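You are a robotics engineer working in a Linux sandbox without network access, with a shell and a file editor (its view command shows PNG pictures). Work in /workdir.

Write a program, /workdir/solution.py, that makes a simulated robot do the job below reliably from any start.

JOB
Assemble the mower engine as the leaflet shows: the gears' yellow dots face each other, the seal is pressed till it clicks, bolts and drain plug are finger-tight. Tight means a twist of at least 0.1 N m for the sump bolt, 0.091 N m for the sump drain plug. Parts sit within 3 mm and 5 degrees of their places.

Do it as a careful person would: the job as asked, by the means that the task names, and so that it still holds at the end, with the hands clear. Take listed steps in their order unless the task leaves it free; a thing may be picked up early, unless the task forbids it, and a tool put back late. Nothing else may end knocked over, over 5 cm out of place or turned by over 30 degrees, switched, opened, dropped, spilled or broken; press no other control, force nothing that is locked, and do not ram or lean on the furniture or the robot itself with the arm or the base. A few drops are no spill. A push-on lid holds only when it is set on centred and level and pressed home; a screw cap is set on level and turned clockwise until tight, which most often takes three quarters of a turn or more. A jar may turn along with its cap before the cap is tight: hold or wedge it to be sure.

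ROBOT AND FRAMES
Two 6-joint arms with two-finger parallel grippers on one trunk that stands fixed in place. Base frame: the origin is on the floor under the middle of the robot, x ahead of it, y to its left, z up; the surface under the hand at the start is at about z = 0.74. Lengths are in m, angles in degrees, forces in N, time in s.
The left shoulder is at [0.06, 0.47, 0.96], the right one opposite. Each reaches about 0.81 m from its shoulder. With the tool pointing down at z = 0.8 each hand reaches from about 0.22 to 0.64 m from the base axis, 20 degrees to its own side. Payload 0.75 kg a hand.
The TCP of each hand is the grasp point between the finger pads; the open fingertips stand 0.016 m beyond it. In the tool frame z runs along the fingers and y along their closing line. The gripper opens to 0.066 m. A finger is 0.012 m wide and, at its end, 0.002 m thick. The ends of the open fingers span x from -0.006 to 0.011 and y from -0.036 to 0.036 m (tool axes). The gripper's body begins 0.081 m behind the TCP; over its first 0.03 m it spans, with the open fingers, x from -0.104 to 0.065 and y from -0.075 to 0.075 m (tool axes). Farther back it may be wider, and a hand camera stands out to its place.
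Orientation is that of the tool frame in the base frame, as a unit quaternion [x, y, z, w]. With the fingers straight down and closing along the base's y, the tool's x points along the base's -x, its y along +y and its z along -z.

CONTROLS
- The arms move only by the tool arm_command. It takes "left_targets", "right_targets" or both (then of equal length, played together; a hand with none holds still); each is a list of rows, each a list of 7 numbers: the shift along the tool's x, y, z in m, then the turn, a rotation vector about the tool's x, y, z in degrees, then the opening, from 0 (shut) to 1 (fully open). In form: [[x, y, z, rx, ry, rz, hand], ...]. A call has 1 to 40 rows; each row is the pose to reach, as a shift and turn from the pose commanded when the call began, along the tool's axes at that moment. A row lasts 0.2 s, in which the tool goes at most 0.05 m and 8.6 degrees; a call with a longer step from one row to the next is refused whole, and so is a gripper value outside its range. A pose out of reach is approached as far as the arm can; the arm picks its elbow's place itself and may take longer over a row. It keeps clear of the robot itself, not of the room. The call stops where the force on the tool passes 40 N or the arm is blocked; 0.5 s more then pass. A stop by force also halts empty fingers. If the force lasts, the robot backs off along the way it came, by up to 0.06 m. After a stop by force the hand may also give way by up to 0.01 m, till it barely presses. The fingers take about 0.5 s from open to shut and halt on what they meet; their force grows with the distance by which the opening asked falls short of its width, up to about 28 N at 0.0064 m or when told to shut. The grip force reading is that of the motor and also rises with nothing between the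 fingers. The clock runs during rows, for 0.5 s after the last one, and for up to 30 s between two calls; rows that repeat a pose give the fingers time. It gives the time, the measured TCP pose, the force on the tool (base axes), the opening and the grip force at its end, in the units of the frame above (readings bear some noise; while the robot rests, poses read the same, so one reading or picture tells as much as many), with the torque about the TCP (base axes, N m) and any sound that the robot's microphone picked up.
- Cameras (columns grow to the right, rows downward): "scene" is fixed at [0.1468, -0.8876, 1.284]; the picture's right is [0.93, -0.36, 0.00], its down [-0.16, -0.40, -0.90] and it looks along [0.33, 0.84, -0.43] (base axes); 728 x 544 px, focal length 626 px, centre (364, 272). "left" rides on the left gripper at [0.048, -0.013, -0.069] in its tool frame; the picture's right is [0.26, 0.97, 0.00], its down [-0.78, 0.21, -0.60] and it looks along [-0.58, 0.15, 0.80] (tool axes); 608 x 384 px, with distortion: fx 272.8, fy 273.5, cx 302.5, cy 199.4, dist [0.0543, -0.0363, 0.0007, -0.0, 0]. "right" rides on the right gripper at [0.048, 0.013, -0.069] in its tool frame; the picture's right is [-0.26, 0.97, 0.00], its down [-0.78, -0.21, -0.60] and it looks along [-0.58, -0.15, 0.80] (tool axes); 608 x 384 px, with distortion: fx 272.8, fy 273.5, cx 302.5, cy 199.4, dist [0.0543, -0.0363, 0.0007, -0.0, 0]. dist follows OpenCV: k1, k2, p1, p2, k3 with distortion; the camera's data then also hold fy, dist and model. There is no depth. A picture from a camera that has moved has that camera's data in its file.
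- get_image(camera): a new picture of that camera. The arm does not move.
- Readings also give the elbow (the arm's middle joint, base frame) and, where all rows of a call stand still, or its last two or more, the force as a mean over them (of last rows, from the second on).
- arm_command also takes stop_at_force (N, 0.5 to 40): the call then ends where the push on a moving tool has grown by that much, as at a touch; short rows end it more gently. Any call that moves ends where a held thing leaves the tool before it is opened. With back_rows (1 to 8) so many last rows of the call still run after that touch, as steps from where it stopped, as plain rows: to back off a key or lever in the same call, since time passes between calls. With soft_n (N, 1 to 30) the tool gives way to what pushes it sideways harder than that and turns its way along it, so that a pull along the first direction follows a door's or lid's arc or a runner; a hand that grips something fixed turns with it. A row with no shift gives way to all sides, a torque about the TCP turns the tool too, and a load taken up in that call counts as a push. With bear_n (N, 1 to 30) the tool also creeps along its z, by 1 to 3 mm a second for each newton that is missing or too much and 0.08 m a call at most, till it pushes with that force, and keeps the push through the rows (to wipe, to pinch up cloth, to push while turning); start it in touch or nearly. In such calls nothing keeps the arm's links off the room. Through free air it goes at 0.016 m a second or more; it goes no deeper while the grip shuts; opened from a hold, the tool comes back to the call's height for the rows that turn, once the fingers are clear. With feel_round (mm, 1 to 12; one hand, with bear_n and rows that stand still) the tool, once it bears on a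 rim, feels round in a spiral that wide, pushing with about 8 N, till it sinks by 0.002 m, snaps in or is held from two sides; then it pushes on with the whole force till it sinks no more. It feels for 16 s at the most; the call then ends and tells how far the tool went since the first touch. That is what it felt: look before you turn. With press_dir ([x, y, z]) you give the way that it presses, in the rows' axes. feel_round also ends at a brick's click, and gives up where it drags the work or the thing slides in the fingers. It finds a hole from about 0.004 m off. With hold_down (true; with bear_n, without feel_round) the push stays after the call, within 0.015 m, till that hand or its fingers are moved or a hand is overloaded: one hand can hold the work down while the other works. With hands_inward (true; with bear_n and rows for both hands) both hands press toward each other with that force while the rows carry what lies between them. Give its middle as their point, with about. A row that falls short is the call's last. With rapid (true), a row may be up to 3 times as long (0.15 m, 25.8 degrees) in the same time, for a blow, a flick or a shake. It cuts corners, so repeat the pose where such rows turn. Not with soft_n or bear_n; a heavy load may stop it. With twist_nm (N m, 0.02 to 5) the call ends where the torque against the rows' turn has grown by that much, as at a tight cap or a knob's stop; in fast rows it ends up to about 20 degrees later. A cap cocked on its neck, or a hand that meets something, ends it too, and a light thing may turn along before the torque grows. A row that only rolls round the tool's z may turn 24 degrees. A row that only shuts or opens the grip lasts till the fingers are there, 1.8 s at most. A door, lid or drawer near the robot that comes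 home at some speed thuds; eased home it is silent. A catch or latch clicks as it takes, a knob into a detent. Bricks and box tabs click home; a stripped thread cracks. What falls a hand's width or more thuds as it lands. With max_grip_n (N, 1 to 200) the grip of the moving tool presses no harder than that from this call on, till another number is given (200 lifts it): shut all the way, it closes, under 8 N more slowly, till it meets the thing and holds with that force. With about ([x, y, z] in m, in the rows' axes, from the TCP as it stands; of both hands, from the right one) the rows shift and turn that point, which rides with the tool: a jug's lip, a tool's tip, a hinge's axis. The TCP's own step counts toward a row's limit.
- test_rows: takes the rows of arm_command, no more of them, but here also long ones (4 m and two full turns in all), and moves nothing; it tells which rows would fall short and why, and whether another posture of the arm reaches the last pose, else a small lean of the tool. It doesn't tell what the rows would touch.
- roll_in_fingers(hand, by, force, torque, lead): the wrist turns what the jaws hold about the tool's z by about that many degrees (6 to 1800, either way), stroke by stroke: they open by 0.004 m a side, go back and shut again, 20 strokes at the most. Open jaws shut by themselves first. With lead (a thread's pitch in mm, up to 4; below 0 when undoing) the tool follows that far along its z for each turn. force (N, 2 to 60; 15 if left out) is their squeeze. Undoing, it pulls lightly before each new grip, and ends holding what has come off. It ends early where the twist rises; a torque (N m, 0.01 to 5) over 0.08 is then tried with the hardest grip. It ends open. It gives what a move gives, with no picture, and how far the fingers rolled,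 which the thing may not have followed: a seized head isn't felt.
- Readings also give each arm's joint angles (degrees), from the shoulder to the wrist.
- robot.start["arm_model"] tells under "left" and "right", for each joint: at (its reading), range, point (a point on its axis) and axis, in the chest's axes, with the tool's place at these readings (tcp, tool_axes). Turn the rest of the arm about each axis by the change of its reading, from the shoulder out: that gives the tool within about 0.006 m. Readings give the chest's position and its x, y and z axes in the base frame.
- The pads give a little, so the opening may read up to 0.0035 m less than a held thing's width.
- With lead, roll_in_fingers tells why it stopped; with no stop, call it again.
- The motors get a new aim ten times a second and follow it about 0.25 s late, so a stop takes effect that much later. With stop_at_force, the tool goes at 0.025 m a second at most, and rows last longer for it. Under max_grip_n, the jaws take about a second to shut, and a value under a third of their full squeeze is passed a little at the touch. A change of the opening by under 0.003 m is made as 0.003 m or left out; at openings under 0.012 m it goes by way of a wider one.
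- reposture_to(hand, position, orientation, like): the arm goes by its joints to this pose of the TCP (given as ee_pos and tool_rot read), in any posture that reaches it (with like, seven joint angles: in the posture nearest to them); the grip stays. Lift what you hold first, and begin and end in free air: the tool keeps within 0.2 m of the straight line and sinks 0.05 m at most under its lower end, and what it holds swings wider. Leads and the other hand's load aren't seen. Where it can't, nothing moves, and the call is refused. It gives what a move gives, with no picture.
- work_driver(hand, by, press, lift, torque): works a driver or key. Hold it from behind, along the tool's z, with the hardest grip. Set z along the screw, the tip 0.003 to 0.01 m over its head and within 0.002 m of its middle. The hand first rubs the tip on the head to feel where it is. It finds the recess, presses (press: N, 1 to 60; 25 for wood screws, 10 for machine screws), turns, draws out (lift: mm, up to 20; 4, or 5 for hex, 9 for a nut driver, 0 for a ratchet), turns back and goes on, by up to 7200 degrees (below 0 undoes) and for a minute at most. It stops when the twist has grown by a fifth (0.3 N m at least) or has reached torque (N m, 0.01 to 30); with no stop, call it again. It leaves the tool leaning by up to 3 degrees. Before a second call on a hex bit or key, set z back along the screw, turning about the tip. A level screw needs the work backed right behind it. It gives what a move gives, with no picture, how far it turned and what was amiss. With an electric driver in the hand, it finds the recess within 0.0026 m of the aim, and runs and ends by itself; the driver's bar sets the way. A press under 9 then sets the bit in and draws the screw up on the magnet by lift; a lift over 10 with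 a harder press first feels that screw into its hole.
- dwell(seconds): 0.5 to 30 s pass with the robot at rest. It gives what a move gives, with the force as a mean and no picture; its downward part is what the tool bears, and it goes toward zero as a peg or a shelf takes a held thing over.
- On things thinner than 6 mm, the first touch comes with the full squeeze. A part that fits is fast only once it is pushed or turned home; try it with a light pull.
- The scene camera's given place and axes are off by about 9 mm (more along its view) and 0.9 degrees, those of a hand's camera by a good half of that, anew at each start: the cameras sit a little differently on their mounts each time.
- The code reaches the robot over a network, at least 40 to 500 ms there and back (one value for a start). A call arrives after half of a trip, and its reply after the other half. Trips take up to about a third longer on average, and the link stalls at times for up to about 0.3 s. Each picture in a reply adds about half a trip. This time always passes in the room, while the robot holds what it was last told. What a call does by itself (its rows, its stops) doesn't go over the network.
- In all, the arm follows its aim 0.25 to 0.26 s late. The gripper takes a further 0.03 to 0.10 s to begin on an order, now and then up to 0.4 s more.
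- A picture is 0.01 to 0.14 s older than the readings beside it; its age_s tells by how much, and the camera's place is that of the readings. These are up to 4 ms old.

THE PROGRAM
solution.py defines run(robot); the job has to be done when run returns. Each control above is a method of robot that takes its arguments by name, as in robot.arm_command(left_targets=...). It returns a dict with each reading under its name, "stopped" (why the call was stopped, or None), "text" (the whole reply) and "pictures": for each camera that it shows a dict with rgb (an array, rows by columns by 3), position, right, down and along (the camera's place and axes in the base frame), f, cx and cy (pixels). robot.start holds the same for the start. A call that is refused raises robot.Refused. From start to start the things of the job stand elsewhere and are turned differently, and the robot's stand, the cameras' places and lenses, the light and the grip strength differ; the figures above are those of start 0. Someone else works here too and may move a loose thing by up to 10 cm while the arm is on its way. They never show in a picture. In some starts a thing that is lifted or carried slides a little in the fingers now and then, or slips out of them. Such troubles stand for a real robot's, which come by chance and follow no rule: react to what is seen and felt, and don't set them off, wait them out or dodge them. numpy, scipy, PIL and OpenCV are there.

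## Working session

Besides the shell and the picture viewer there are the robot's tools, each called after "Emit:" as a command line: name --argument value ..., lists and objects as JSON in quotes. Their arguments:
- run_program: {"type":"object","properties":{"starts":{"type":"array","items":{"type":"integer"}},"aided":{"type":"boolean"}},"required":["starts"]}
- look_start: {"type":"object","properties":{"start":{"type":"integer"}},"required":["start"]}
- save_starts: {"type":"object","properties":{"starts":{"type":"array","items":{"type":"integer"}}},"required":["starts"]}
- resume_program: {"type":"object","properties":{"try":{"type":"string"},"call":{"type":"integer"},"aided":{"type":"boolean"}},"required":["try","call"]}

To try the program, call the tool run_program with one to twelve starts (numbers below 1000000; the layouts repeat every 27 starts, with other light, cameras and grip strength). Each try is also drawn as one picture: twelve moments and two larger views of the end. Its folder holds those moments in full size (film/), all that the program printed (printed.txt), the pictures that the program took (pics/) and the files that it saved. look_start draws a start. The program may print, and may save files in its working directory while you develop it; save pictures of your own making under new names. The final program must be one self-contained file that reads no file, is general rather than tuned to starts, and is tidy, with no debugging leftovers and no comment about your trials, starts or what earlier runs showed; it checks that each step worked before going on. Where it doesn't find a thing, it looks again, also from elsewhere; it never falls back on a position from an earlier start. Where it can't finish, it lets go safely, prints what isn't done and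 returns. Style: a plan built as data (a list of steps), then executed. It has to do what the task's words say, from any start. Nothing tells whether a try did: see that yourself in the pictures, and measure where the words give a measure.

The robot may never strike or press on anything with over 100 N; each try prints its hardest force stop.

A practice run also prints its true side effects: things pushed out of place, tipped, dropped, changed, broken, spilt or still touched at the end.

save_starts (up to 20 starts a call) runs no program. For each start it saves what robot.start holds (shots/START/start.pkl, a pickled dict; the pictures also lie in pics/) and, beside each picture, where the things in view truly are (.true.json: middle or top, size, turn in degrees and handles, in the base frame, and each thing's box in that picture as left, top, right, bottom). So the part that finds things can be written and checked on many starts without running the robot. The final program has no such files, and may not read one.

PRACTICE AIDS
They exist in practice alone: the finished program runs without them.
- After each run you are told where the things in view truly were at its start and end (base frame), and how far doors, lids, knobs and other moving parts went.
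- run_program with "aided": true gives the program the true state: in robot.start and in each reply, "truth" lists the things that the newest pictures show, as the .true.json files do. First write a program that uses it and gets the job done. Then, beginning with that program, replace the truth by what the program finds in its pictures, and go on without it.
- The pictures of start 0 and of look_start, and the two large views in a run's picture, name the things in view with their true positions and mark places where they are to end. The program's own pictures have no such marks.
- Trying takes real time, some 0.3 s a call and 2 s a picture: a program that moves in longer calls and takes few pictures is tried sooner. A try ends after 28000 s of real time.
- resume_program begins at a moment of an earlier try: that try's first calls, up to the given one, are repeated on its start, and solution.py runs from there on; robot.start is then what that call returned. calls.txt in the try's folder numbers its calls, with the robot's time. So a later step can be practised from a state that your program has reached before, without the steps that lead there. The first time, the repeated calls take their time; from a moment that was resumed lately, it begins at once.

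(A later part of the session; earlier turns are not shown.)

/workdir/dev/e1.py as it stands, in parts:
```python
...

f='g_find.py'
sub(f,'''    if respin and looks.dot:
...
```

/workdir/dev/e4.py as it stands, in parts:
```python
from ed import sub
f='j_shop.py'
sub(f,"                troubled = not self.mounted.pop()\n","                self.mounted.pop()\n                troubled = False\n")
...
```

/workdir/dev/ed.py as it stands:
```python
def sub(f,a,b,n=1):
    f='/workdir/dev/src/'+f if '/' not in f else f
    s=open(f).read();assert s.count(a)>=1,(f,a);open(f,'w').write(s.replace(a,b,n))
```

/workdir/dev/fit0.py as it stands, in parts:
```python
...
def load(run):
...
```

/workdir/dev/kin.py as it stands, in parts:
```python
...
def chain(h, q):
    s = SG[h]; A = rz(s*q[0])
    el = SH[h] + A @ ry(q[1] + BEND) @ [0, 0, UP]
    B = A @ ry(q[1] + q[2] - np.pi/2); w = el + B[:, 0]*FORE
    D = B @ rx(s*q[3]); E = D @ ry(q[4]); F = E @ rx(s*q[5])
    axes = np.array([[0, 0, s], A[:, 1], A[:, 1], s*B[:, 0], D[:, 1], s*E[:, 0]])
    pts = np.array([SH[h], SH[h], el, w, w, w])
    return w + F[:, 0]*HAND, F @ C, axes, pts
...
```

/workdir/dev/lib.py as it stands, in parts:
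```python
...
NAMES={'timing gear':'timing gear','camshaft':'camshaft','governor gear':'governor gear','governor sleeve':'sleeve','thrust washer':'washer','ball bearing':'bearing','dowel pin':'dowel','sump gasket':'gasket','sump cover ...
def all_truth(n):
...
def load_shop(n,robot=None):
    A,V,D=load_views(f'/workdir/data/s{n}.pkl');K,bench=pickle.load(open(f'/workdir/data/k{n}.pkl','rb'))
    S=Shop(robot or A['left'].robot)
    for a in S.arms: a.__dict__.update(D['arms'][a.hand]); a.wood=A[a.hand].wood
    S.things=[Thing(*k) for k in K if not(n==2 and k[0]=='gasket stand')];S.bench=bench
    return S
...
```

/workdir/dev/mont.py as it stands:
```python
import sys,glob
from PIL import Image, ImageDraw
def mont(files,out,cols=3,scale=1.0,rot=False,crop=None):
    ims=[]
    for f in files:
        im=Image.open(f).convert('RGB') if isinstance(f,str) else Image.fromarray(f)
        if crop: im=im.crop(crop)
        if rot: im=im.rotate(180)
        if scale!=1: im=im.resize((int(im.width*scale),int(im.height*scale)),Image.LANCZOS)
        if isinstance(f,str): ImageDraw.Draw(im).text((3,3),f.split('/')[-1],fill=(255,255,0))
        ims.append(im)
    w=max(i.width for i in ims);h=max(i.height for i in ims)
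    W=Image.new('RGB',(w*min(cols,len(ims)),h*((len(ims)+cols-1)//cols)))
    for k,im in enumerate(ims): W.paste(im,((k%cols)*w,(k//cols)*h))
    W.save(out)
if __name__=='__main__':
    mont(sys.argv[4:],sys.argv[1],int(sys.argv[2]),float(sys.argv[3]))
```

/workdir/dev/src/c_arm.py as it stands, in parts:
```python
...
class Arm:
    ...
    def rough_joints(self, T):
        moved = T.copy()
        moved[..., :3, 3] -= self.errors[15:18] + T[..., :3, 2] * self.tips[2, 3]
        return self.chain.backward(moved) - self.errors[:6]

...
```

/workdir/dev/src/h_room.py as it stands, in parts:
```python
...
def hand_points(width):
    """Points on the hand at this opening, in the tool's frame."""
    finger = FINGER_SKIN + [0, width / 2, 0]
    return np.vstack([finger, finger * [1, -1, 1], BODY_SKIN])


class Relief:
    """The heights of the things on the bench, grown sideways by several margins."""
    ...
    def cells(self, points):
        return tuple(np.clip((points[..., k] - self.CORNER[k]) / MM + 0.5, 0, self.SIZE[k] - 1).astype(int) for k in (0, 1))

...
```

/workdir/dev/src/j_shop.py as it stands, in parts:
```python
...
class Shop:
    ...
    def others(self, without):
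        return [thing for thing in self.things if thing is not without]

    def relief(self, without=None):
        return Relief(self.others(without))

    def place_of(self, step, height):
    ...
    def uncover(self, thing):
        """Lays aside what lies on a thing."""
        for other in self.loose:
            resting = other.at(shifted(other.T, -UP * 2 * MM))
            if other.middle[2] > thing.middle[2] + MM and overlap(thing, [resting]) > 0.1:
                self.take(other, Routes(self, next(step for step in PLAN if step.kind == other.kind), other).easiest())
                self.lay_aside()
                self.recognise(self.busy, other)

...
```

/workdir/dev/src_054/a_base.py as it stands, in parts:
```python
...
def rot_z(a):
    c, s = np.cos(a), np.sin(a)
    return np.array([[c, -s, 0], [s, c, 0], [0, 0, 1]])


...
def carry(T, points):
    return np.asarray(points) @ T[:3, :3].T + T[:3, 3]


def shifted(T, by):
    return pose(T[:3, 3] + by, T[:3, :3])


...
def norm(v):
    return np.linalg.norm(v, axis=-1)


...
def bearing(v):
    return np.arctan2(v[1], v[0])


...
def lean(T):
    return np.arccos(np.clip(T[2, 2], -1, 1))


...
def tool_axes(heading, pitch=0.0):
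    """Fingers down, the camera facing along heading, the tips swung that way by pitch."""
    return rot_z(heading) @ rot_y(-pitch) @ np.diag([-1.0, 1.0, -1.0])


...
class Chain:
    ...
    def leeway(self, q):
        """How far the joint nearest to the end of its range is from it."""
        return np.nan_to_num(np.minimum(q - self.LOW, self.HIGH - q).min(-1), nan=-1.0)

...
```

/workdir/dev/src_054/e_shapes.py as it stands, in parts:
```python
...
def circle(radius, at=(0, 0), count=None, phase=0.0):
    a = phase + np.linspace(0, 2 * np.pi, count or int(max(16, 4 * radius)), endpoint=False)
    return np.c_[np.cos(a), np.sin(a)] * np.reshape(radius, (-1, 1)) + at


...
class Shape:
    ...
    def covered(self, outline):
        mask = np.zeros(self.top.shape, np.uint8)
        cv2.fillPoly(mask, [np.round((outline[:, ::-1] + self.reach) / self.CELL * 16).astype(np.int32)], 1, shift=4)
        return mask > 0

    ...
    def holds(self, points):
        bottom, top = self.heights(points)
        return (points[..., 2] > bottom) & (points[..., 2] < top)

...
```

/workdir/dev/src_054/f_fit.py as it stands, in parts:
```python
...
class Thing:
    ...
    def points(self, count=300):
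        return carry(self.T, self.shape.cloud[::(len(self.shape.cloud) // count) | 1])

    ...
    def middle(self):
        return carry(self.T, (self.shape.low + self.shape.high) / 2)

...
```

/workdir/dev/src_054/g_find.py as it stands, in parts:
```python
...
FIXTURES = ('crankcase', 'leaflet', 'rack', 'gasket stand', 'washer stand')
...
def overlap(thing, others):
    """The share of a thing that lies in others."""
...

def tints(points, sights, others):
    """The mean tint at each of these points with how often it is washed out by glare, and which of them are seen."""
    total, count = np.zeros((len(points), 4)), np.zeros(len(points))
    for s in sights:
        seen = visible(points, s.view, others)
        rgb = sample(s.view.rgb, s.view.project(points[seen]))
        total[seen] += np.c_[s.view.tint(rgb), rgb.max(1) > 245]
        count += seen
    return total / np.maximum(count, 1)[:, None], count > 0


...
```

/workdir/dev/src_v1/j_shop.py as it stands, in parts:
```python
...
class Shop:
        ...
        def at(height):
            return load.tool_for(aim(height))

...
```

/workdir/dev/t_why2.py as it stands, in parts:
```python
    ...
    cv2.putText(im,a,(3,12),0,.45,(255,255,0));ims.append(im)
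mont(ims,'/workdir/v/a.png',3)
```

```bash
cd /workdir/dev; cat > t_hard.py <<'X'
"""t_hard.py N:kind:x:y ... how near a shut fingertip gets to a part (penetration mm; <0 = room), bare engine / with cover, no loose neighbours"""
from lib import *
ims=[]
def depth(rel,T,pts):
    P=pts@np.swapaxes(T[:,:3,:3],1,2)+T[:,None,:3,3]
    return (np.maximum(rel.maps[rel.cells(P)][...,1],BENCH-1*MM)-P[...,2]).max(1)
for a in sys.argv[1:]:
    n,kind,x,y=a.split(':');S=load_shop(int(n));th=min((t for t in S.things if t.kind.startswith(kind)),key=lambda t:norm(t.middle[:2]-[float(x),float(y)]));kind=th.kind
    rel=Relief([t for t in S.things if t.kind in FIXTURES]);pts=hand_points(0);out=[];keep_=None
    P0=th.points(3000);sites=P0[(P0[:,2]>BENCH+5*MM)&(P0[:,2]<BENCH+9*MM)];sites=sites[::len(sites)//14]
    for arm in S.arms:
        R=np.array([tool_axes(bearing(th.middle-arm.chain.shoulder)+h*DEG,s*DEG)@rot_z(r*DEG) for h in range(-80,81,8) for s in range(12,73,4) for r in range(-165,166,15)])
        best=(1,None);cnt=0
        for p in sites:
            T=np.tile(np.eye(4),(len(R),1,1));T[:,:3,:3]=R;T[:,:3,3]=p-R@np.array([4,0,13])*MM
            T=T[arm.chain.leeway(arm.rough_joints(T))>1.5*DEG]
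            if not len(T): continue
            d=depth(rel,T,pts);cnt+=(d<0).sum()
            if d.min()<best[0]: best=d.min(),T[d.argmin()]
        if best[1] is not None:
            T=best[1];out.append('%s d%.0f n%d slant %.0f skew %.2f'%(arm.hand,best[0]/MM,cnt,np.arccos(-T[2,2])/DEG,T[2,1]))
            if keep_ is None or best[0]<keep_[0]: keep_=best
    print(a,*out,sep=' | ',flush=True)
    rel2=S.relief(th);T=keep_[1];P=carry(T,pts);d=np.maximum(rel.maps[rel.cells(P)][:,1],BENCH-2*MM)-P[:,2]
    c0=th.middle[:2]-[.26,.2];H=rel2.maps[...,0];i0=((c0-rel.CORNER)/MM).astype(int);im=cv2.applyColorMap(np.uint8(np.clip((H[i0[0]:i0[0]+380,i0[1]:i0[1]+400]-BENCH)/MM*2.2,0,255)),cv2.COLORMAP_BONE)[::-1,::-1].copy()
    px=lambda p:(int(399-(p[1]-c0[1])/MM),int(379-(p[0]-c0[0])/MM))
    for p in th.points(600): cv2.circle(im,px(p),0,(255,255,0))
    for p,e in zip(P,d): cv2.circle(im,px(p),1 if e>0 else 0,(255,0,0) if e>0 else (0,200,0),-1)
    cv2.putText(im,a,(3,12),0,.45,(255,255,0));ims.append(im)
mont(ims,'/workdir/v/a.png',4)
X
time OMP_NUM_THREADS=1 python t_hard.py 0:bolt:.59:.01 37:bear:.58:-.03 14:gov:.61:.12 42:bolt:.64:.08 42:seal:.58:.08 44:bolt:.62:.07 44:seal:.6:0 47:dowel:.57:.21; python - <<'X'
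import pickle
m=pickle.load(open('/workdir/shots/0/start.pkl','rb'))['arm_model']
print([j['range'] for j in m['left']['joints']] if 'joints' in m['left'] else m['left'])
X
```

```text
0:bolt:.59:.01 | left d30 n0 slant 36 skew 0.51 | right d-5 n76 slant 44 skew -0.67
37:bear:.58:-.03 | left d16 n0 slant 40 skew -0.17 | right d-6 n5984 slant 20 skew 0.34
14:gov:.61:.12 | left d-6 n224 slant 16 skew -0.24
42:bolt:.64:.08 | left d15 n0 slant 28 skew -0.23
42:seal:.58:.08 | left d-5 n6 slant 24 skew 0.39
44:bolt:.62:.07 | left d34 n0 slant 36 skew -0.42
44:seal:.6:0 | left d15 n0 slant 36 skew -0.29 | right d-6 n1141 slant 36 skew -0.59
47:dowel:.57:.21 | left d7 n0 slant 12 skew -0.21
{'at': [64.66, 41.61, 0.0, 34.93, -0.01, 104.55, 64.34], 'range': [[-175.0, 175.0], [-104.0, 70.0], [0.0, 0.0], [2.0, 178.0], [-175.0, 175.0], [-105.0, 126.0], [-175.0, 175.0]], 'point': [[0.06, 0.47, -0.0481], [0.06, 0.47, 0.0], [0.06, 0.47, 0.0], [0.1643, 0.2497, 0.1848], [0.2476, 0.0739, 0.2313], [0.2892, -0.014, 0.2546], [0.2884, -0.0122, 0.1499]], 'axis': [[0.0, 0.0, -1.0], [0.9038, 0.428, 0.0], [0.0, 0.0, 0.0], [0.9038, 0.428, 0.0], [-0.4162, 0.8789, -0.2328], [0.9038, 0.428, 0.0002], [0.0079, -0.0173, 0.9998]], 'slides': [False, False, False, False, False, False, False], 'tcp': [0.2877, -0.0105, 0.0549], 'tool_axes': [[-1.0, 0.0047, 0.0072], [0.0049, 0.9998, 0.0173], [-0.0071, 0.0173, -0.9998]]}
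real	0m16.450s
user	0m14.614s
sys	0m1.319s
```

View /workdir/v/a.png

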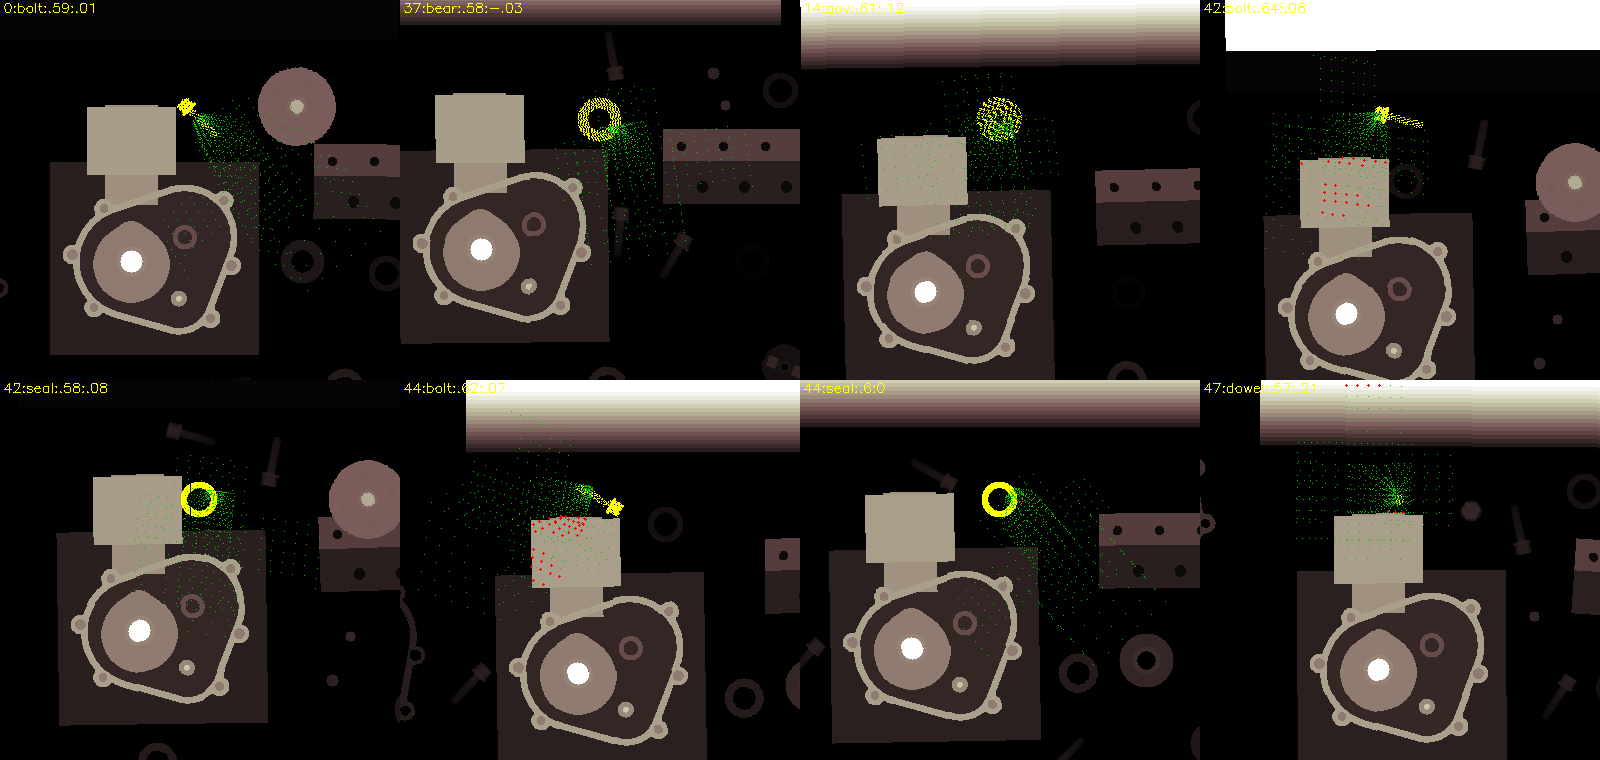

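```bash
cd /workdir/dev; python - <<'X'
from ed import sub
sub('g_find.py', '''def tints(points''', '''def rests_on(thing, other):
    return thing.middle[2] > other.middle[2] + MM and overlap(other, [thing.at(shifted(thing.T, -UP * 2.5 * MM))]) > 0.05


def tints(points''')
sub('j_shop.py', '''        return Relief(self.others(without))
''', '''        """The other things, as the hand has to keep clear of them. It may touch what the thin washer lies on."""
        thin = without and without.kind == 'washer'
        return Relief([other.at(shifted(other.T, -UP * 4 * MM)) if thin and rests_on(without, other) else other
                       for other in self.others(without)])
''')
sub('j_shop.py', '''            resting = other.at(shifted(other.T, -UP * 2 * MM))
            if other.middle[2] > thing.middle[2] + MM and overlap(thing, [resting]) > 0.1:
''', '''            if rests_on(other, thing):
''')
X
cat > /tmp/q.py <<'X'
from lib import *
for n in (0,1,2,3,4,5,6,7,8,9,37,11,12,40,14,42,43,44,45,19,47,48,49,50,51,52,35):
    K,b=pickle.load(open(f'/workdir/data/k{n}.pkl','rb'));T=[Thing(*k) for k in K]
    o=[(a.kind,b.kind,round(overlap(b,[a.at(shifted(a.T,-UP*2.5*MM))]),2),round(overlap(a.at(shifted(a.T,-UP*2.5*MM)),[b]),2)) for a in T for b in T if a is not b and a.kind not in FIXTURES and b.kind not in FIXTURES and a.middle[2]>b.middle[2]+MM and norm(a.middle-b.middle)<.04]
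    o=[x for x in o if x[2] or x[3]]
    if o: print(n,o)
X
python - < /tmp/q.py; (OMP_NUM_THREADS=1 python t_grip.py 11 48 > /tmp/a1.txt 2>&1 &  OMP_NUM_THREADS=1 python t_grip.py 51 19 > /tmp/a2.txt 2>&1; wait); cat /tmp/a1.txt /tmp/a2.txt | cut -c1-100
```

```text
8 [('seal', 'washer', np.float64(0.05), np.float64(0.0))]
11 [('washer', 'bearing', np.float64(0.06), np.float64(0.6))]
19 [('washer', 'bearing', np.float64(0.03), np.float64(0.6))]
48 [('washer', 'bearing', np.float64(0.01), np.float64(0.2))]
51 [('washer', 'bearing', np.float64(0.04), np.float64(0.69))]
35 [('seal', 'washer', np.float64(0.04), np.float64(0.0))]
11 cams l30/10>l0/0 gove r0/4>l10/1 slee r40/8! wash r1/4>l0/0 bolt r5/10>l34/7 bolt r33/8 bolt r5/1
48 cams r40/12 wash r7/4>l0/0 bear r0/3>l0/0 bolt r32/8 bolt r11(19,0)/12>r42/6 bolt r28/15>l43/8 bo
51 cams r20/5>l0/0 wash FAIL(0.39,0.06) bolt l32/8 bolt l34/8 bolt l32/9 bolt r34/10 plug r40/10>l0/
19 timi r10/4>l0/0 cams r40/11! wash r29/16! bear r0/3>l0/0 dowe r0/5>l0/1 bolt r35/8 bolt r45/9 bol
```

```bash
cd /workdir/dev; python - <<'X'
from ed import sub
sub('g_find.py', '''    return thing.middle[2] > other.middle[2] + MM and overlap(other, [thing.at(shifted(thing.T, -UP * 2.5 * MM))]) > 0.05
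''', '''    covered = np.any([thing.holds(other.points() + UP * rise * MM) for rise in range(1, 8)], axis=0)
    return thing.middle[2] > other.middle[2] + MM and covered.mean() > 0.1
''')
X
cat > /tmp/q.py <<'X'
from lib import *
for n in (0,1,2,3,4,5,6,7,8,9,37,11,12,40,14,42,43,44,45,19,47,48,49,50,51,52,35):
    K,b=pickle.load(open(f'/workdir/data/k{n}.pkl','rb'));T=[Thing(*k) for k in K]
    o=[(a.kind,b.kind) for a in T for b in T if a is not b and a.kind not in FIXTURES and rests_on(a,b)]
    if o: print(n,o)
X
python - < /tmp/q.py; (OMP_NUM_THREADS=1 python t_grip.py 11 48 > /tmp/a1.txt 2>&1 &  OMP_NUM_THREADS=1 python t_grip.py 51 19 > /tmp/a2.txt 2>&1; wait); cat /tmp/a1.txt /tmp/a2.txt | cut -c1-100; ./sol.sh "drive(robot)"
```

```text
11 [('washer', 'bearing')]
19 [('washer', 'bearing')]
51 [('washer', 'bearing')]
11 cams l30/10>l0/0 gove r0/4>l10/1 slee r40/8! wash r1/4>l0/0 bolt r5/10>l34/7 bolt r33/8 bolt r5/1
48 cams r40/12 wash r7/4>l0/0 bear r0/3>l0/0 bolt r32/8 bolt r11(19,0)/12>r42/6 bolt r28/15>l43/8 bo
51 cams r20/5>l0/0 bolt l32/8 bolt l34/8 bolt l32/9 bolt r34/10 plug r40/10>l0/0 pull l40/10! t11
19 timi r10/4>l0/0 cams r40/11! wash r1/3>l0/0 bear r0/3>l0/0 dowe r0/5>l0/1 bolt r35/8 bolt r45/9 b
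```

```bash
cd /workdir/dev; cat > /tmp/q.py <<'X'
from lib import *
for n in (8,35,48,11):
    K,b=pickle.load(open(f'/workdir/data/k{n}.pkl','rb'));T=[Thing(*k) for k in K]
    for t in T:
        if t.kind in ('seal','washer','bearing'): print(n,t.kind,(t.T[:3,3]/MM).round(1),round(lean(t.T)/DEG,1),round(t.score,2))
    for e in all_truth(n):
        if NAMES[e['name']] in ('seal','washer','bearing'): print('   true',e['name'],e['centre'],e.get('tilt'))
X
python - < /tmp/q.py
```

```text
8 bearing [443.9 -52.8 740. ] 0.0 1.11
8 washer [353.6 -10.1 740. ] 0.0 0.96
8 seal [352.2  22.9 740.6] 0.0 1.01
   true thrust washer [0.355, -0.007, 0.741] 0
   true ball bearing [0.446, -0.048, 0.746] 0
   true oil seal [0.353, 0.026, 0.745] 4
35 bearing [443.8 -54.1 739.9] 0.0 1.1
35 washer [353.4 -11.3 739.9] 0.0 0.97
35 seal [352.1  21.6 740.6] 0.0 0.99
   true thrust washer [0.355, -0.007, 0.741] 0
   true ball bearing [0.446, -0.048, 0.746] 0
   true oil seal [0.353, 0.026, 0.745] 4
48 bearing [ 425.7 -180.1  739.7] 0.0 0.85
48 washer [ 431.6 -196.9  751.9] 6.8 0.88
48 seal [ 356.6 -152.1  740. ] 0.0 1.02
   true thrust washer [0.429, -0.199, 0.753] 7
   true ball bearing [0.423, -0.182, 0.746] 0
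   true oil seal [0.354, -0.153, 0.744] 0
11 bearing [432.7 -41.5 739.9] 0.0 0.89
11 washer [437.7 -46.9 751.6] 0.8 0.91
11 seal [344.8 -98.4 740.5] 0.0 1.04
   true thrust washer [0.438, -0.04, 0.753] 0
   true ball bearing [0.433, -0.035, 0.746] 0
   true oil seal [0.346, -0.093, 0.744] 0
```

```bash
cd /workdir/dev; sed -i 's/and covered.mean() > 0.1/and covered.mean() > 0.015/' src/g_find.py; cat > /tmp/q.py <<'X'
from lib import *
for n in (0,1,2,3,4,5,6,7,8,9,37,11,12,40,14,42,43,44,45,19,47,48,49,50,51,52,35):
    K,b=pickle.load(open(f'/workdir/data/k{n}.pkl','rb'));T=[Thing(*k) for k in K]
    o=[(a.kind,b.kind) for a in T for b in T if a is not b and a.kind not in FIXTURES and rests_on(a,b)]
    if o: print(n,o)
X
python - < /tmp/q.py
```

```text
0 [('gasket', 'gasket stand')]
1 [('gasket', 'gasket stand'), ('camshaft', 'rack')]
2 [('gasket', 'gasket stand')]
3 [('gasket', 'gasket stand')]
5 [('gasket', 'gasket stand'), ('dowel', 'washer stand')]
6 [('gasket', 'gasket stand')]
7 [('gasket', 'gasket stand')]
8 [('gasket', 'gasket stand'), ('seal', 'washer')]
11 [('gasket', 'gasket stand'), ('washer', 'bearing')]
40 [('gasket', 'gasket stand')]
14 [('gasket', 'gasket stand'), ('camshaft', 'rack')]
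42 [('gasket', 'gasket stand'), ('camshaft', 'rack')]
43 [('gasket', 'gasket stand'), ('camshaft', 'rack')]
19 [('gasket', 'gasket stand'), ('washer', 'bearing')]
48 [('washer', 'bearing')]
49 [('gasket', 'gasket stand')]
50 [('gasket', 'gasket stand'), ('camshaft', 'rack')]
51 [('gasket', 'gasket stand'), ('camshaft', 'rack'), ('washer', 'bearing')]
52 [('gasket', 'gasket stand')]
35 [('seal', 'washer')]
```

Emit:
run_program --starts '[43,45,48,49,50,52,19,2]' --aided true

```text
start 43: the program ran to its end; ended at 2108 s after 1198 calls; force stops 2, the hardest at 116 N; side effects: none; picture: runs/055_start43/film.png
truly, at the start (base frame, m): timing gear middle [0.362, -0.029, 0.747], turned -113.0 degrees; camshaft middle [0.477, -0.22, 0.783], turned -40.0 degrees; governor gear middle [0.548, 0.049, 0.749], turned -18.0 degrees; governor sleeve middle [0.304, 0.008, 0.749], turned -176.0 degrees; thrust washer middle [0.278, -0.04, 0.741], turned 5.0 degrees; ball bearing middle [0.272, -0.111, 0.746], turned -4.0 degrees; dowel pin middle [0.399, -0.159, 0.75], turned -112.0 degrees; dowel pin middle [0.347, -0.281, 0.75], turned -114.0 degrees; sump gasket middle [0.357, 0.464, 0.755], turned -104.0 degrees; sump cover middle [0.579, 0.443, 0.76], turned 17.0 degrees; drive pulley middle [0.316, -0.212, 0.751], turned -150.0 degrees; oil seal middle [0.476, 0.038, 0.744], turned -161.0 degrees; sump drain plug middle [0.289, 0.136, 0.75], turned -58.0 degrees; sump bolt middle [0.361, -0.1, 0.746], turned -148.0 degrees; sump bolt middle [0.462, 0.305, 0.747], turned -17.0 degrees; sump bolt middle [0.422, -0.012, 0.747], turned -116.0 degrees
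truly, at the end (base frame, m): sump gasket middle [0.396, 0.165, 0.813], turned -90.0 degrees; sump cover middle [0.397, 0.165, 0.834], turned -90.0 degrees; drive pulley middle [0.395, 0.185, 0.871], turned 83.0 degrees; sump drain plug middle [0.349, 0.165, 0.846], turned -16.0 degrees; sump bolt middle [0.348, 0.222, 0.825], turned 78.0 degrees; sump bolt middle [0.457, 0.094, 0.825], turned -93.0 degrees; sump bolt middle [0.447, 0.213, 0.825], turned 114.0 degrees; sump bolt middle [0.339, 0.105, 0.825], turned -149.0 degrees; gasket rest middle [0.357, 0.46, 0.747], turned -104.0 degrees; washer rest middle [0.385, -0.235, 0.746], turned -90.0 degrees
Trouble: the pulley is not where it was.

start 45: the program ran to its end; ended at 5167 s after 2022 calls; force stops 1, the hardest at 40 N; side effects: none; picture: runs/055_start45/film.png
truly, at the start (base frame, m): timing gear middle [0.438, -0.105, 0.747], turned -134.0 degrees; camshaft middle [0.582, -0.364, 0.778], turned 162.0 degrees; governor gear middle [0.309, -0.058, 0.749], turned 162.0 degrees; governor sleeve middle [0.414, -0.241, 0.749], turned -97.0 degrees; thrust washer middle [0.323, -0.233, 0.741], turned 135.0 degrees; ball bearing middle [0.307, 0.057, 0.746], turned 84.0 degrees; dowel pin middle [0.619, -0.181, 0.75], turned 16.0 degrees; dowel pin middle [0.602, -0.111, 0.75], turned -156.0 degrees; sump gasket middle [0.418, 0.305, 0.755], turned -98.0 degrees; sump cover middle [0.637, 0.349, 0.76], turned 151.0 degrees; drive pulley middle [0.337, -0.32, 0.751], turned 58.0 degrees; oil seal middle [0.359, -0.148, 0.744], turned 18.0 degrees; sump drain plug middle [0.424, -0.181, 0.75], turned -86.0 degrees; sump bolt middle [0.729, -0.269, 0.746], turned -133.0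 degrees; sump bolt middle [0.303, -0.401, 0.746], turned 168.0 degrees; sump bolt middle [0.371, -0.394, 0.747], turned 134.0 degrees
truly, at the end (base frame, m): timing gear middle [0.445, 0.085, 0.809], turned -64.0 degrees; camshaft middle [0.47, 0.032, 0.804], turned -67.0 degrees; governor gear middle [0.409, 0.037, 0.812], turned -84.0 degrees; governor sleeve middle [0.408, 0.037, 0.823], turned 138.0 degrees; ball bearing middle [0.445, 0.085, 0.824], turned 179.0 degrees; dowel pin middle [0.489, 0.243, 0.745], turned 45.0 degrees; sump gasket middle [0.445, 0.065, 0.813], turned -91.0 degrees; sump cover middle [0.702, 0.35, 0.76], turned 153.0 degrees; drive pulley middle [0.337, -0.32, 0.751], turned 58.0 degrees; oil seal middle [0.359, -0.148, 0.744], turned 18.0 degrees; sump drain plug middle [0.424, -0.181, 0.75], turned -86.0 degrees; sump bolt middle [0.729, -0.269, 0.746], turned -133.0 degrees; sump bolt middle [0.303, -0.401, 0.746], turned 168.0 degrees; sump bolt middle [0.371, -0.394, 0.747], turned 134.0 degrees; sump bolt middle [0.29, -0.141, 0.747], turned 115.0 degrees; washer rest middle [0.435, -0.335, 0.746], turned -90.0 degrees
Trouble: the governor gear does not go in.
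Trouble: the left arm does not reach.
Trouble: no hand can bring the dowel to its place.
Trouble: no hand can bring the dowel to its place.
Trouble: no hand can bring the dowel to its place.
Trouble: no hand can bring the dowel to its place.
Trouble: no hand can bring the dowel to its place.
Trouble: no hand can bring the dowel to its place.
failed 7 dowel the dowel could not be fitted
Trouble: no hand can bring the cover to its place.
Trouble: no hand can bring the cover to its place.
Trouble: no hand can bring the cover to its place.
Trouble: no hand can bring the cover to its place.
Trouble: no hand can bring the cover to its place.
Trouble: no hand can bring the cover to its place.
failed 9 cover the cover could not be fitted

start 48: the program ran to its end; ended at 3405 s after 1283 calls; force stops 1, the hardest at 40 N; side effects: none; picture: runs/055_start48/film.png
truly, at the start (base frame, m): timing gear middle [0.326, 0.133, 0.747], turned -81.0 degrees; camshaft middle [0.608, -0.072, 0.778], turned -93.0 degrees; governor gear middle [0.355, -0.25, 0.749], turned 85.0 degrees; governor sleeve middle [0.457, -0.137, 0.749], turned -143.0 degrees; thrust washer middle [0.429, -0.199, 0.753], turned -149.0 degrees; ball bearing middle [0.423, -0.182, 0.746], turned -91.0 degrees; dowel pin middle [0.31, 0.055, 0.75], turned -141.0 degrees; dowel pin middle [0.299, -0.205, 0.75], turned -10.0 degrees; sump gasket middle [0.403, 0.326, 0.755], turned -119.0 degrees; sump cover middle [0.713, 0.369, 0.76], turned -49.0 degrees; drive pulley middle [0.368, -0.344, 0.751], turned 118.0 degrees; oil seal middle [0.354, -0.153, 0.744], turned 87.0 degrees; sump drain plug middle [0.664, -0.335, 0.75], turned 164.0 degrees; sump bolt middle [0.578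, 0.016, 0.747], turned -134.0 degrees; sump bolt middle [0.491, -0.07, 0.746], turned -85.0 degrees; sump bolt middle [0.601, -0.169, 0.747], turned -123.0 degrees
truly, at the end (base frame, m): camshaft middle [0.47, 0.032, 0.804], turned -66.0 degrees; dowel pin middle [0.451, 0.144, 0.813], turned -106.0 degrees; dowel pin middle [0.442, -0.015, 0.813], turned -20.0 degrees; sump gasket middle [0.446, 0.064, 0.813], turned -90.0 degrees; sump cover middle [0.452, 0.066, 0.841], turned -79.0 degrees; drive pulley middle [0.368, -0.344, 0.751], turned 118.0 degrees; oil seal middle [0.354, -0.153, 0.744], turned 87.0 degrees; sump drain plug middle [0.664, -0.335, 0.75], turned 164.0 degrees; sump bolt middle [0.578, 0.016, 0.747], turned -134.0 degrees; sump bolt middle [0.491, -0.07, 0.746], turned -85.0 degrees; sump bolt middle [0.601, -0.169, 0.747], turned -123.0 degrees; sump bolt middle [0.364, -0.063, 0.746], turned -176.0 degrees; gasket rest middle [0.402, 0.321, 0.747], turned -119.0 degrees; engine leaflet middle [0.764, -0.005, 0.873], turned -90.0 degrees; washer rest middle [0.435, -0.335, 0.746], turned -90.0 degrees; bolt rack middle [0.527, -0.225, 0.756], turned -90.0 degrees
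Trouble: the washer lies badly in the fingers.
Trouble: the bearing is not where it was.
Trouble: the washer lies badly in the fingers.
Trouble: the cover is not in the fingers.
Trouble: the cover is not in the fingers.
Trouble: the cover does not show in its place.
Trouble: the cover does not show in its place.
Trouble: the cover does not show in its place.
failed 9 cover the cover could not be fitted

start 49: the program ran to its end; ended at 2251 s after 1315 calls; force stops 0; side effects: none; picture: runs/055_start49/film.png
truly, at the start (base frame, m): timing gear middle [0.317, -0.01, 0.747], turned 172.0 degrees; camshaft middle [0.595, -0.469, 0.778], turned 147.0 degrees; governor gear middle [0.383, -0.251, 0.749], turned -88.0 degrees; governor sleeve middle [0.294, -0.246, 0.749], turned -71.0 degrees; thrust washer middle [0.374, -0.323, 0.741], turned -71.0 degrees; ball bearing middle [0.424, -0.179, 0.746], turned -16.0 degrees; dowel pin middle [0.589, -0.323, 0.75], turned -128.0 degrees; dowel pin middle [0.466, -0.283, 0.75], turned 173.0 degrees; sump gasket middle [0.392, 0.18, 0.755], turned -97.0 degrees; sump cover middle [0.606, 0.261, 0.76], turned -75.0 degrees; drive pulley middle [0.349, -0.459, 0.751], turned 120.0 degrees; oil seal middle [0.333, -0.179, 0.744], turned 132.0 degrees; sump drain plug middle [0.588, -0.158, 0.75], turned -81.0 degrees; sump bolt middle [0.627, 0.021, 0.747], turned -67.0 degrees; sump bolt middle [0.49, -0.177, 0.746], turned 114.0 degrees; sump bolt middle [0.623, -0.247, 0.747], turned 27.0 degrees
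truly, at the end (base frame, m): sump gasket middle [0.447, -0.035, 0.813], turned -90.0 degrees; sump cover middle [0.447, -0.036, 0.834], turned -90.0 degrees; oil seal middle [0.445, -0.015, 0.853], turned 133.0 degrees; sump drain plug middle [0.399, -0.035, 0.846], turned 36.0 degrees; sump bolt middle [0.497, 0.013, 0.825], turned 109.0 degrees; sump bolt middle [0.507, -0.107, 0.825], turned -150.0 degrees; sump bolt middle [0.398, 0.022, 0.825], turned -135.0 degrees; sump bolt middle [0.389, -0.095, 0.825], turned -27.0 degrees; washer rest middle [0.435, -0.435, 0.746], turned -90.0 degrees; bolt rack middle [0.527, -0.325, 0.756], turned -90.0 degrees
Trouble: the timing gear is not where it was.
Trouble: the cover is not where it was.

start 50: the program ran to its end; ended at 646 s after 401 calls; force stops 0; side effects: en cover is still touched; en cover does not stay where it was left; picture: runs/055_start50/film.png
truly, at the start (base frame, m): timing gear middle [0.272, -0.09, 0.747], turned -15.0 degrees; camshaft middle [0.477, -0.47, 0.783], turned -40.0 degrees; governor gear middle [0.292, -0.501, 0.749], turned 76.0 degrees; governor sleeve middle [0.571, -0.349, 0.749], turned -157.0 degrees; thrust washer middle [0.279, -0.436, 0.741], turned -63.0 degrees; ball bearing middle [0.379, -0.546, 0.746], turned 10.0 degrees; dowel pin middle [0.573, -0.206, 0.75], turned 107.0 degrees; dowel pin middle [0.563, -0.295, 0.75], turned -83.0 degrees; sump gasket middle [0.408, 0.134, 0.755], turned -88.0 degrees; sump cover middle [0.61, 0.227, 0.76], turned -175.0 degrees; drive pulley middle [0.365, -0.363, 0.751], turned 29.0 degrees; oil seal middle [0.562, -0.246, 0.744], turned -90.0 degrees; sump drain plug middle [0.361,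 -0.213, 0.75], turned 142.0 degrees; sump bolt middle [0.507, -0.13, 0.746], turned 40.0 degrees; sump bolt middle [0.662, -0.42, 0.747], turned 144.0 degrees; sump bolt middle [0.275, -0.326, 0.747], turned -32.0 degrees
truly, at the end (base frame, m): timing gear middle [0.395, -0.065, 0.809], turned -65.0 degrees; camshaft middle [0.42, -0.118, 0.804], turned -65.0 degrees; governor gear middle [0.359, -0.113, 0.812], turned -25.0 degrees; governor sleeve middle [0.359, -0.112, 0.823], turned 134.0 degrees; ball bearing middle [0.395, -0.065, 0.824], turned 65.0 degrees; dowel pin middle [0.392, -0.165, 0.813], turned -143.0 degrees; sump gasket middle [0.397, -0.086, 0.813], turned -89.0 degrees; sump cover middle [0.391, -0.071, 0.912], turned -113.0 degrees; drive pulley middle [0.365, -0.363, 0.751], turned 29.0 degrees; oil seal middle [0.562, -0.246, 0.744], turned -90.0 degrees; sump drain plug middle [0.361, -0.213, 0.75], turned 142.0 degrees; sump bolt middle [0.507, -0.13, 0.746], turned 40.0 degrees; sump bolt middle [0.662, -0.42, 0.747], turned 144.0 degrees; sump bolt middle [0.275, -0.326, 0.747], turned -32.0 degrees; sump bolt middle [0.351, -0.27, 0.747], turned 61.0 degrees; gasket rest middle [0.409, 0.129, 0.747], turned -88.0 degrees
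Trouble: the cover lies badly in the fingers.
Trouble: the left arm does not reach.
Trouble: the left arm does not reach.
Trouble: the left arm does not reach.
Trouble: the left arm does not reach.
Trouble: the left arm does not reach.
failed 9 cover the cover could not be fitted

start 52: the program ran to its end; ended at 1247 s after 436 calls; force stops 0; side effects: en cover is still touched; picture: runs/055_start52/film.png
truly, at the start (base frame, m): timing gear middle [0.325, -0.293, 0.747], turned -128.0 degrees; camshaft middle [0.623, -0.592, 0.778], turned -3.0 degrees; governor gear middle [0.371, -0.577, 0.749], turned -101.0 degrees; governor sleeve middle [0.3, -0.145, 0.749], turned 148.0 degrees; thrust washer middle [0.397, -0.336, 0.741], turned -47.0 degrees; ball bearing middle [0.308, -0.052, 0.746], turned 20.0 degrees; dowel pin middle [0.297, -0.381, 0.75], turned -100.0 degrees; dowel pin middle [0.591, -0.355, 0.75], turned 145.0 degrees; sump gasket middle [0.436, 0.102, 0.755], turned -68.0 degrees; sump cover middle [0.684, 0.167, 0.76], turned 147.0 degrees; drive pulley middle [0.34, -0.482, 0.751], turned 123.0 degrees; oil seal middle [0.519, -0.6, 0.744], turned 164.0 degrees; sump drain plug middle [0.557, -0.225, 0.75], turned -18.0 degrees; sump bolt middle [0.655, -0.499, 0.746], turned -18.0 degrees; sump bolt middle [0.404, -0.401, 0.746], turned 145.0 degrees; sump bolt middle [0.481, -0.281, 0.747], turned -14.0 degrees
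truly, at the end (base frame, m): timing gear middle [0.445, -0.115, 0.809], turned -65.0 degrees; camshaft middle [0.47, -0.168, 0.804], turned -65.0 degrees; governor gear middle [0.408, -0.163, 0.812], turned 85.0 degrees; governor sleeve middle [0.408, -0.163, 0.823], turned -132.0 degrees; ball bearing middle [0.445, -0.115, 0.824], turned 65.0 degrees; dowel pin middle [0.591, -0.355, 0.75], turned 145.0 degrees; sump gasket middle [0.436, 0.102, 0.755], turned -68.0 degrees; sump cover middle [0.609, 0.198, 0.804], turned 158.0 degrees; drive pulley middle [0.34, -0.482, 0.751], turned 123.0 degrees; oil seal middle [0.519, -0.6, 0.744], turned 164.0 degrees; sump drain plug middle [0.557, -0.225, 0.75], turned -18.0 degrees; sump bolt middle [0.655, -0.499, 0.746], turned -18.0 degrees; sump bolt middle [0.404, -0.401, 0.746], turned 145.0 degrees; sump bolt middle [0.481, -0.281, 0.747], turned -14.0 degrees; sump bolt middle [0.444, -0.596, 0.747], turned 173.0 degrees; gasket rest middle [0.439, 0.099, 0.747], turned -68.0 degrees
Trouble: the dowel does not show in its place.
Trouble: the cover is not in the fingers.
Trouble: the left arm does not reach.
Trouble: the left arm does not reach.
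Trouble: the left arm does not reach.
Trouble: the left arm does not reach.
failed 6 dowel the dowel could not be fitted

start 19: the program ran to its end; ended at 5502 s after 2284 calls; force stops 1, the hardest at 40 N; side effects: en gasket broken; picture: runs/055_start19/film.png
truly, at the start (base frame, m): timing gear middle [0.618, -0.257, 0.747], turned 175.0 degrees; camshaft middle [0.716, -0.349, 0.778], turned -129.0 degrees; governor gear middle [0.411, -0.219, 0.749], turned 62.0 degrees; governor sleeve middle [0.322, -0.151, 0.749], turned 139.0 degrees; thrust washer middle [0.408, -0.112, 0.753], turned -151.0 degrees; ball bearing middle [0.409, -0.119, 0.746], turned -88.0 degrees; dowel pin middle [0.586, -0.149, 0.75], turned -93.0 degrees; dowel pin middle [0.381, -0.053, 0.75], turned -140.0 degrees; sump gasket middle [0.393, 0.276, 0.755], turned -88.0 degrees; sump cover middle [0.613, 0.363, 0.76], turned 163.0 degrees; drive pulley middle [0.362, -0.36, 0.751], turned 66.0 degrees; oil seal middle [0.296, -0.033, 0.744], turned 105.0 degrees; sump bolt middle [0.294, -0.271, 0.746], turned 87.0 degrees; sump bolt middle [0.501, -0.089, 0.746], turned -62.0 degrees; sump bolt middle [0.426, -0.282, 0.747], turned 24.0 degrees; sump bolt middle [0.608, -0.034, 0.747], turned 122.0 degrees
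truly, at the end (base frame, m): sump gasket middle [0.446, 0.065, 0.813], turned -90.0 degrees; sump cover middle [0.447, 0.065, 0.834], turned -90.0 degrees; drive pulley middle [0.362, -0.36, 0.751], turned 66.0 degrees; oil seal middle [0.296, -0.033, 0.744], turned 105.0 degrees; sump drain plug middle [0.545, -0.064, 0.75], turned -120.0 degrees; sump bolt middle [0.497, 0.113, 0.825], turned 62.0 degrees; sump bolt middle [0.507, -0.007, 0.825], turned -127.0 degrees; sump bolt middle [0.398, 0.122, 0.825], turned -176.0 degrees; sump bolt middle [0.636, -0.01, 0.746], turned -122.0 degrees; washer rest middle [0.435, -0.335, 0.746], turned -90.0 degrees; gasket rest middle [0.394, 0.272, 0.747], turned -88.0 degrees
Trouble: the washer does not show in its place.
Trouble: the washer does not show in its place.
Trouble: the washer does not show in its place.
Trouble: the washer does not show in its place.
Trouble: the washer does not show in its place.
Trouble: the washer does not show in its place.
failed 4 washer the washer could not be fitted
Trouble: the cover is not in the fingers.
Trouble: the bolt is not in the fingers.
Trouble: no hand can bring the bolt to its place.
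Trouble: no hand can bring the bolt to its place.
Trouble: no hand can bring the bolt to its place.
Trouble: no hand can bring the bolt to its place.
Trouble: no hand can bring the bolt to its place.
failed 13 bolt the bolt could not be fitted
Trouble: the plug is not in the fingers.
Trouble: no hand can bring the plug to its place.
Trouble: no hand can bring the plug to its place.
Trouble: no hand can bring the plug to its place.
Trouble: no hand can bring the plug to its place.
Trouble: no hand can bring the plug to its place.
failed 14 plug the plug could not be fitted

start 2: the program ran to its end; ended at 2125 s after 1284 calls; force stops 0; side effects: none; picture: runs/055_start2/film.png
truly, at the start (base frame, m): timing gear middle [0.366, 0.011, 0.747], turned 128.0 degrees; camshaft middle [0.592, -0.572, 0.778], turned 169.0 degrees; governor gear middle [0.492, -0.551, 0.749], turned 103.0 degrees; governor sleeve middle [0.657, -0.268, 0.749], turned -7.0 degrees; thrust washer middle [0.468, -0.425, 0.741], turned -84.0 degrees; ball bearing middle [0.358, -0.104, 0.746], turned 103.0 degrees; dowel pin middle [0.468, -0.319, 0.75], turned 141.0 degrees; dowel pin middle [0.646, -0.129, 0.75], turned -119.0 degrees; sump gasket middle [0.457, 0.203, 0.755], turned -91.0 degrees; sump cover middle [0.669, 0.211, 0.76], turned -73.0 degrees; drive pulley middle [0.403, -0.397, 0.751], turned 83.0 degrees; oil seal middle [0.4, -0.237, 0.744], turned -160.0 degrees; sump drain plug middle [0.379, -0.297, 0.75], turned 109.0 degrees; sump bolt middle [0.71, -0.402, 0.746], turned -1.0 degrees; sump bolt middle [0.363, -0.495, 0.746], turned 129.0 degrees; sump bolt middle [0.511, -0.204, 0.747], turned 164.0 degrees
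truly, at the end (base frame, m): sump gasket middle [0.498, -0.086, 0.813], turned -90.0 degrees; sump cover middle [0.497, -0.085, 0.834], turned -90.0 degrees; drive pulley middle [0.495, -0.065, 0.871], turned -92.0 degrees; sump drain plug middle [0.449, -0.085, 0.846], turned -121.0 degrees; sump bolt middle [0.557, -0.157, 0.825], turned 153.0 degrees; sump bolt middle [0.448, -0.028, 0.825], turned -135.0 degrees; sump bolt middle [0.439, -0.145, 0.825], turned -178.0 degrees; sump bolt middle [0.547, -0.037, 0.825], turned 160.0 degrees; washer rest middle [0.485, -0.485, 0.746], turned -90.0 degrees; bolt rack middle [0.577, -0.375, 0.756], turned -90.0 degrees
```

```bash
cd /workdir
grep -n "STOPPED\|TROUBLE" runs/055_start43/log.txt | grep -v "torque grew" | head; grep -n -B12 -A6 "116" runs/055_start43/log.txt | grep -v "JOINTS ALLOW" | cut -c1-170 | tail -40
```

```text
477:1075  1880 STOPPED stopped in row 5 (left hand): the force on the tool passed its limit at 41 N (the readings are from after the stop); the commanded pose is now the measured one
487:1087  1899 STOPPED stopped in row 1 (right hand): the force on the tool passed its limit at 116 N (the readings are from after the stop); the commanded pose is now the measured one
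496:1102  1925 TROUBLE the pulley is not where it was
342- 692  1144 gauge bolt [-0.2 0.1 0.5 0.1 -0.0 177.6] 0.48 1.18 #110
343- 692  1144 true bolt z -0.4 yaw -93.00 tilt 0 engine -64.8
344- 692  1144 ===== 12 bolt real 1575 cpu 54
345- 692  1144 pick bolt right 12.61 H(19,0,0) 16.58
346- 696  1158 recognise bolt [-0.3 -0.3 -0.1 0.6 1.4 -0.5] 1.14 #111
347: 702  1164 at grip [0.7 0.4 0.6 -0.1 0.1 0.0]
348: 703  1164 recognise bolt [-0.4 0.4 -0.2 -1.5 -3.2 -1.3] 1.17 #112
349: 704  1166 shut 5.60 33.50 [-1.3 0.0 -0.1 29.8 0.0 -3.1]
350: 706  1168 measure bolt [1.2 -0.5 -0.1 -0.1 0.7 0.0] 1.23 5.60 #113
351- 708  1174 measure bolt [0.1 -0.0 -0.4 -0.0 0.8 0.0] 0.93 5.60 #114
352- 711  1177 down [0.1 1.8 0.4 0.1 -0.2 0.1]
353- 715  1183 recognise bolt [-0.8 -0.4 0.1 -1.3 1.1 1.7] 0.94 #115
354- 715  1183 pick bolt left 6.62 H(40.3,0,0) 29.70
355: 719  1198 recognise bolt [-1.1 1.6 0.0 -0.7 0.6 1.1] 1.07 #116
356- 728  1207 at grip [-0.4 -0.2 -0.1 0.5 -0.8 0.5]
357- 729  1207 recognise bolt [0.3 0.0 0.0 -0.8 0.7 0.4] 1.06 #117
358- 730  1208 shut 13.50 32.70 [2.5 -0.0 -0.5 18.5 0.9 15.3]
359- 732  1210 slid? 0.99 1.24 [-0.2 -1.0 -0.8 1.1 3.3 -0.4]
360- 732  1210 measure bolt [-0.2 -1.0 -0.9 1.3 3.1 -0.2] 1.24 13.50 #118
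361- 734  1218 measure bolt [-0.2 0.1 0.1 -0.0 -0.4 -0.1] 0.97 13.50 #119
--
475-1073  1877 bear 20 [-1.7 1.6 3.3 0.4 0.3 -0.2] [-3.2 3.2 34.0]
476-1074  1879 bear 23 [-1.6 1.6 3.3 0.3 0.4 -0.2] [-6.6 6.1 33.2]
477-1075  1880 STOPPED stopped in row 5 (left hand): the force on the tool passed its limit at 41 N (the readings are from after the stop); the commanded pose is now the 
478-1075  1880 bear 26 [-2.0 1.4 3.5 0.4 0.4 -0.4] [-1.2 0.9 3.2]
479-1075  1880 pressed [-2.0 1.4 0.5 0.4 0.4 -0.4] [-1.2 0.9 3.2]
480-1079  1884 gauge seal [-1.2 0.1 -2.9 0.0 -0.0 -33.5] -2.90 0.98 #159
481-1079  1884 true seal z 0.4 yaw 155.00 tilt 0 engine -64.8
482-1079  1884 ===== 16 pulley real 2662 cpu 81
483-1079  1884 pick pulley right 3.02 H(4,0,0) 0.00
484-1083  1895 recognise pulley [-0.5 -0.4 0.3 0.0 0.0 0.0] 1.06 #160
485-1085  1898 at grip [-0.1 0.2 0.1 -0.0 0.1 -0.0]
486-1086  1898 recognise pulley [-0.1 0.1 -0.1 0.0 0.0 0.0] 1.02 #161
487:1087  1899 STOPPED stopped in row 1 (right hand): the force on the tool passed its limit at 116 N (the readings are from after the stop); the commanded pose is now th
488-1087  1899 shut 50.50 34.00 [5.7 0.0 6.1 0.0 1.0 0.0]
489-1090  1901 slid? 0.34 0.99 [-5.7 -0.3 -1.5 0.7 -0.7 -0.0]
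490-1090  1901 measure pulley [-5.7 -0.3 -1.5 0.7 -0.7 -0.0] 0.99 51.50 #162
491-1092  1905 measure pulley [-0.0 -0.1 0.1 0.1 0.0 -0.0] 0.98 51.50 #163
492-1094  1908 down [-0.5 -0.6 -1.5 -0.3 0.1 -0.2]
493-1098  1912 recognise pulley [0.2 0.2 0.5 0.0 0.0 0.0] 1.05 #164
```

```bash
cd /workdir; for n in 43 49 2; do echo == $n; grep "=====" runs/055_start$n/log.txt | awk '{printf "%s:%s ", $5, $2}'; echo; done; grep -h "STOPPED" runs/055_*/log.txt | grep -v "torque grew" | cut -c12-120 | sed 's/[0-9.]\+/N/g' | sort | uniq -c
```

```text
== 43
timing:8 camshaft:48 governor:159 sleeve:195 washer:225 bearing:260 dowel:370 dowel:491 gasket:598 cover:643 bolt:707 bolt:917 bolt:1144 bolt:1368 plug:1600 seal:1746 pulley:1884 :2104 
== 49
timing:9 camshaft:203 governor:242 sleeve:276 washer:309 bearing:375 dowel:485 dowel:597 gasket:672 cover:720 bolt:991 bolt:1236 bolt:1454 bolt:1717 plug:1944 seal:2114 pulley:2212 :2246 
== 2
timing:9 camshaft:85 governor:189 sleeve:222 washer:252 bearing:289 dowel:373 dowel:462 gasket:591 cover:645 bolt:986 bolt:1159 bolt:1338 bolt:1641 plug:1842 seal:2006 pulley:2082 :2120 
      4 STOPPED stopped in row N (left hand): the force on the tool passed its limit at N N (the readings are from a
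      1 STOPPED stopped in row N (right hand): the force on the tool passed its limit at N N (the readings are from
      1 STOPPED stopped in row N (right hand): the held thing left the tool; the commanded pose is now the measured o
```

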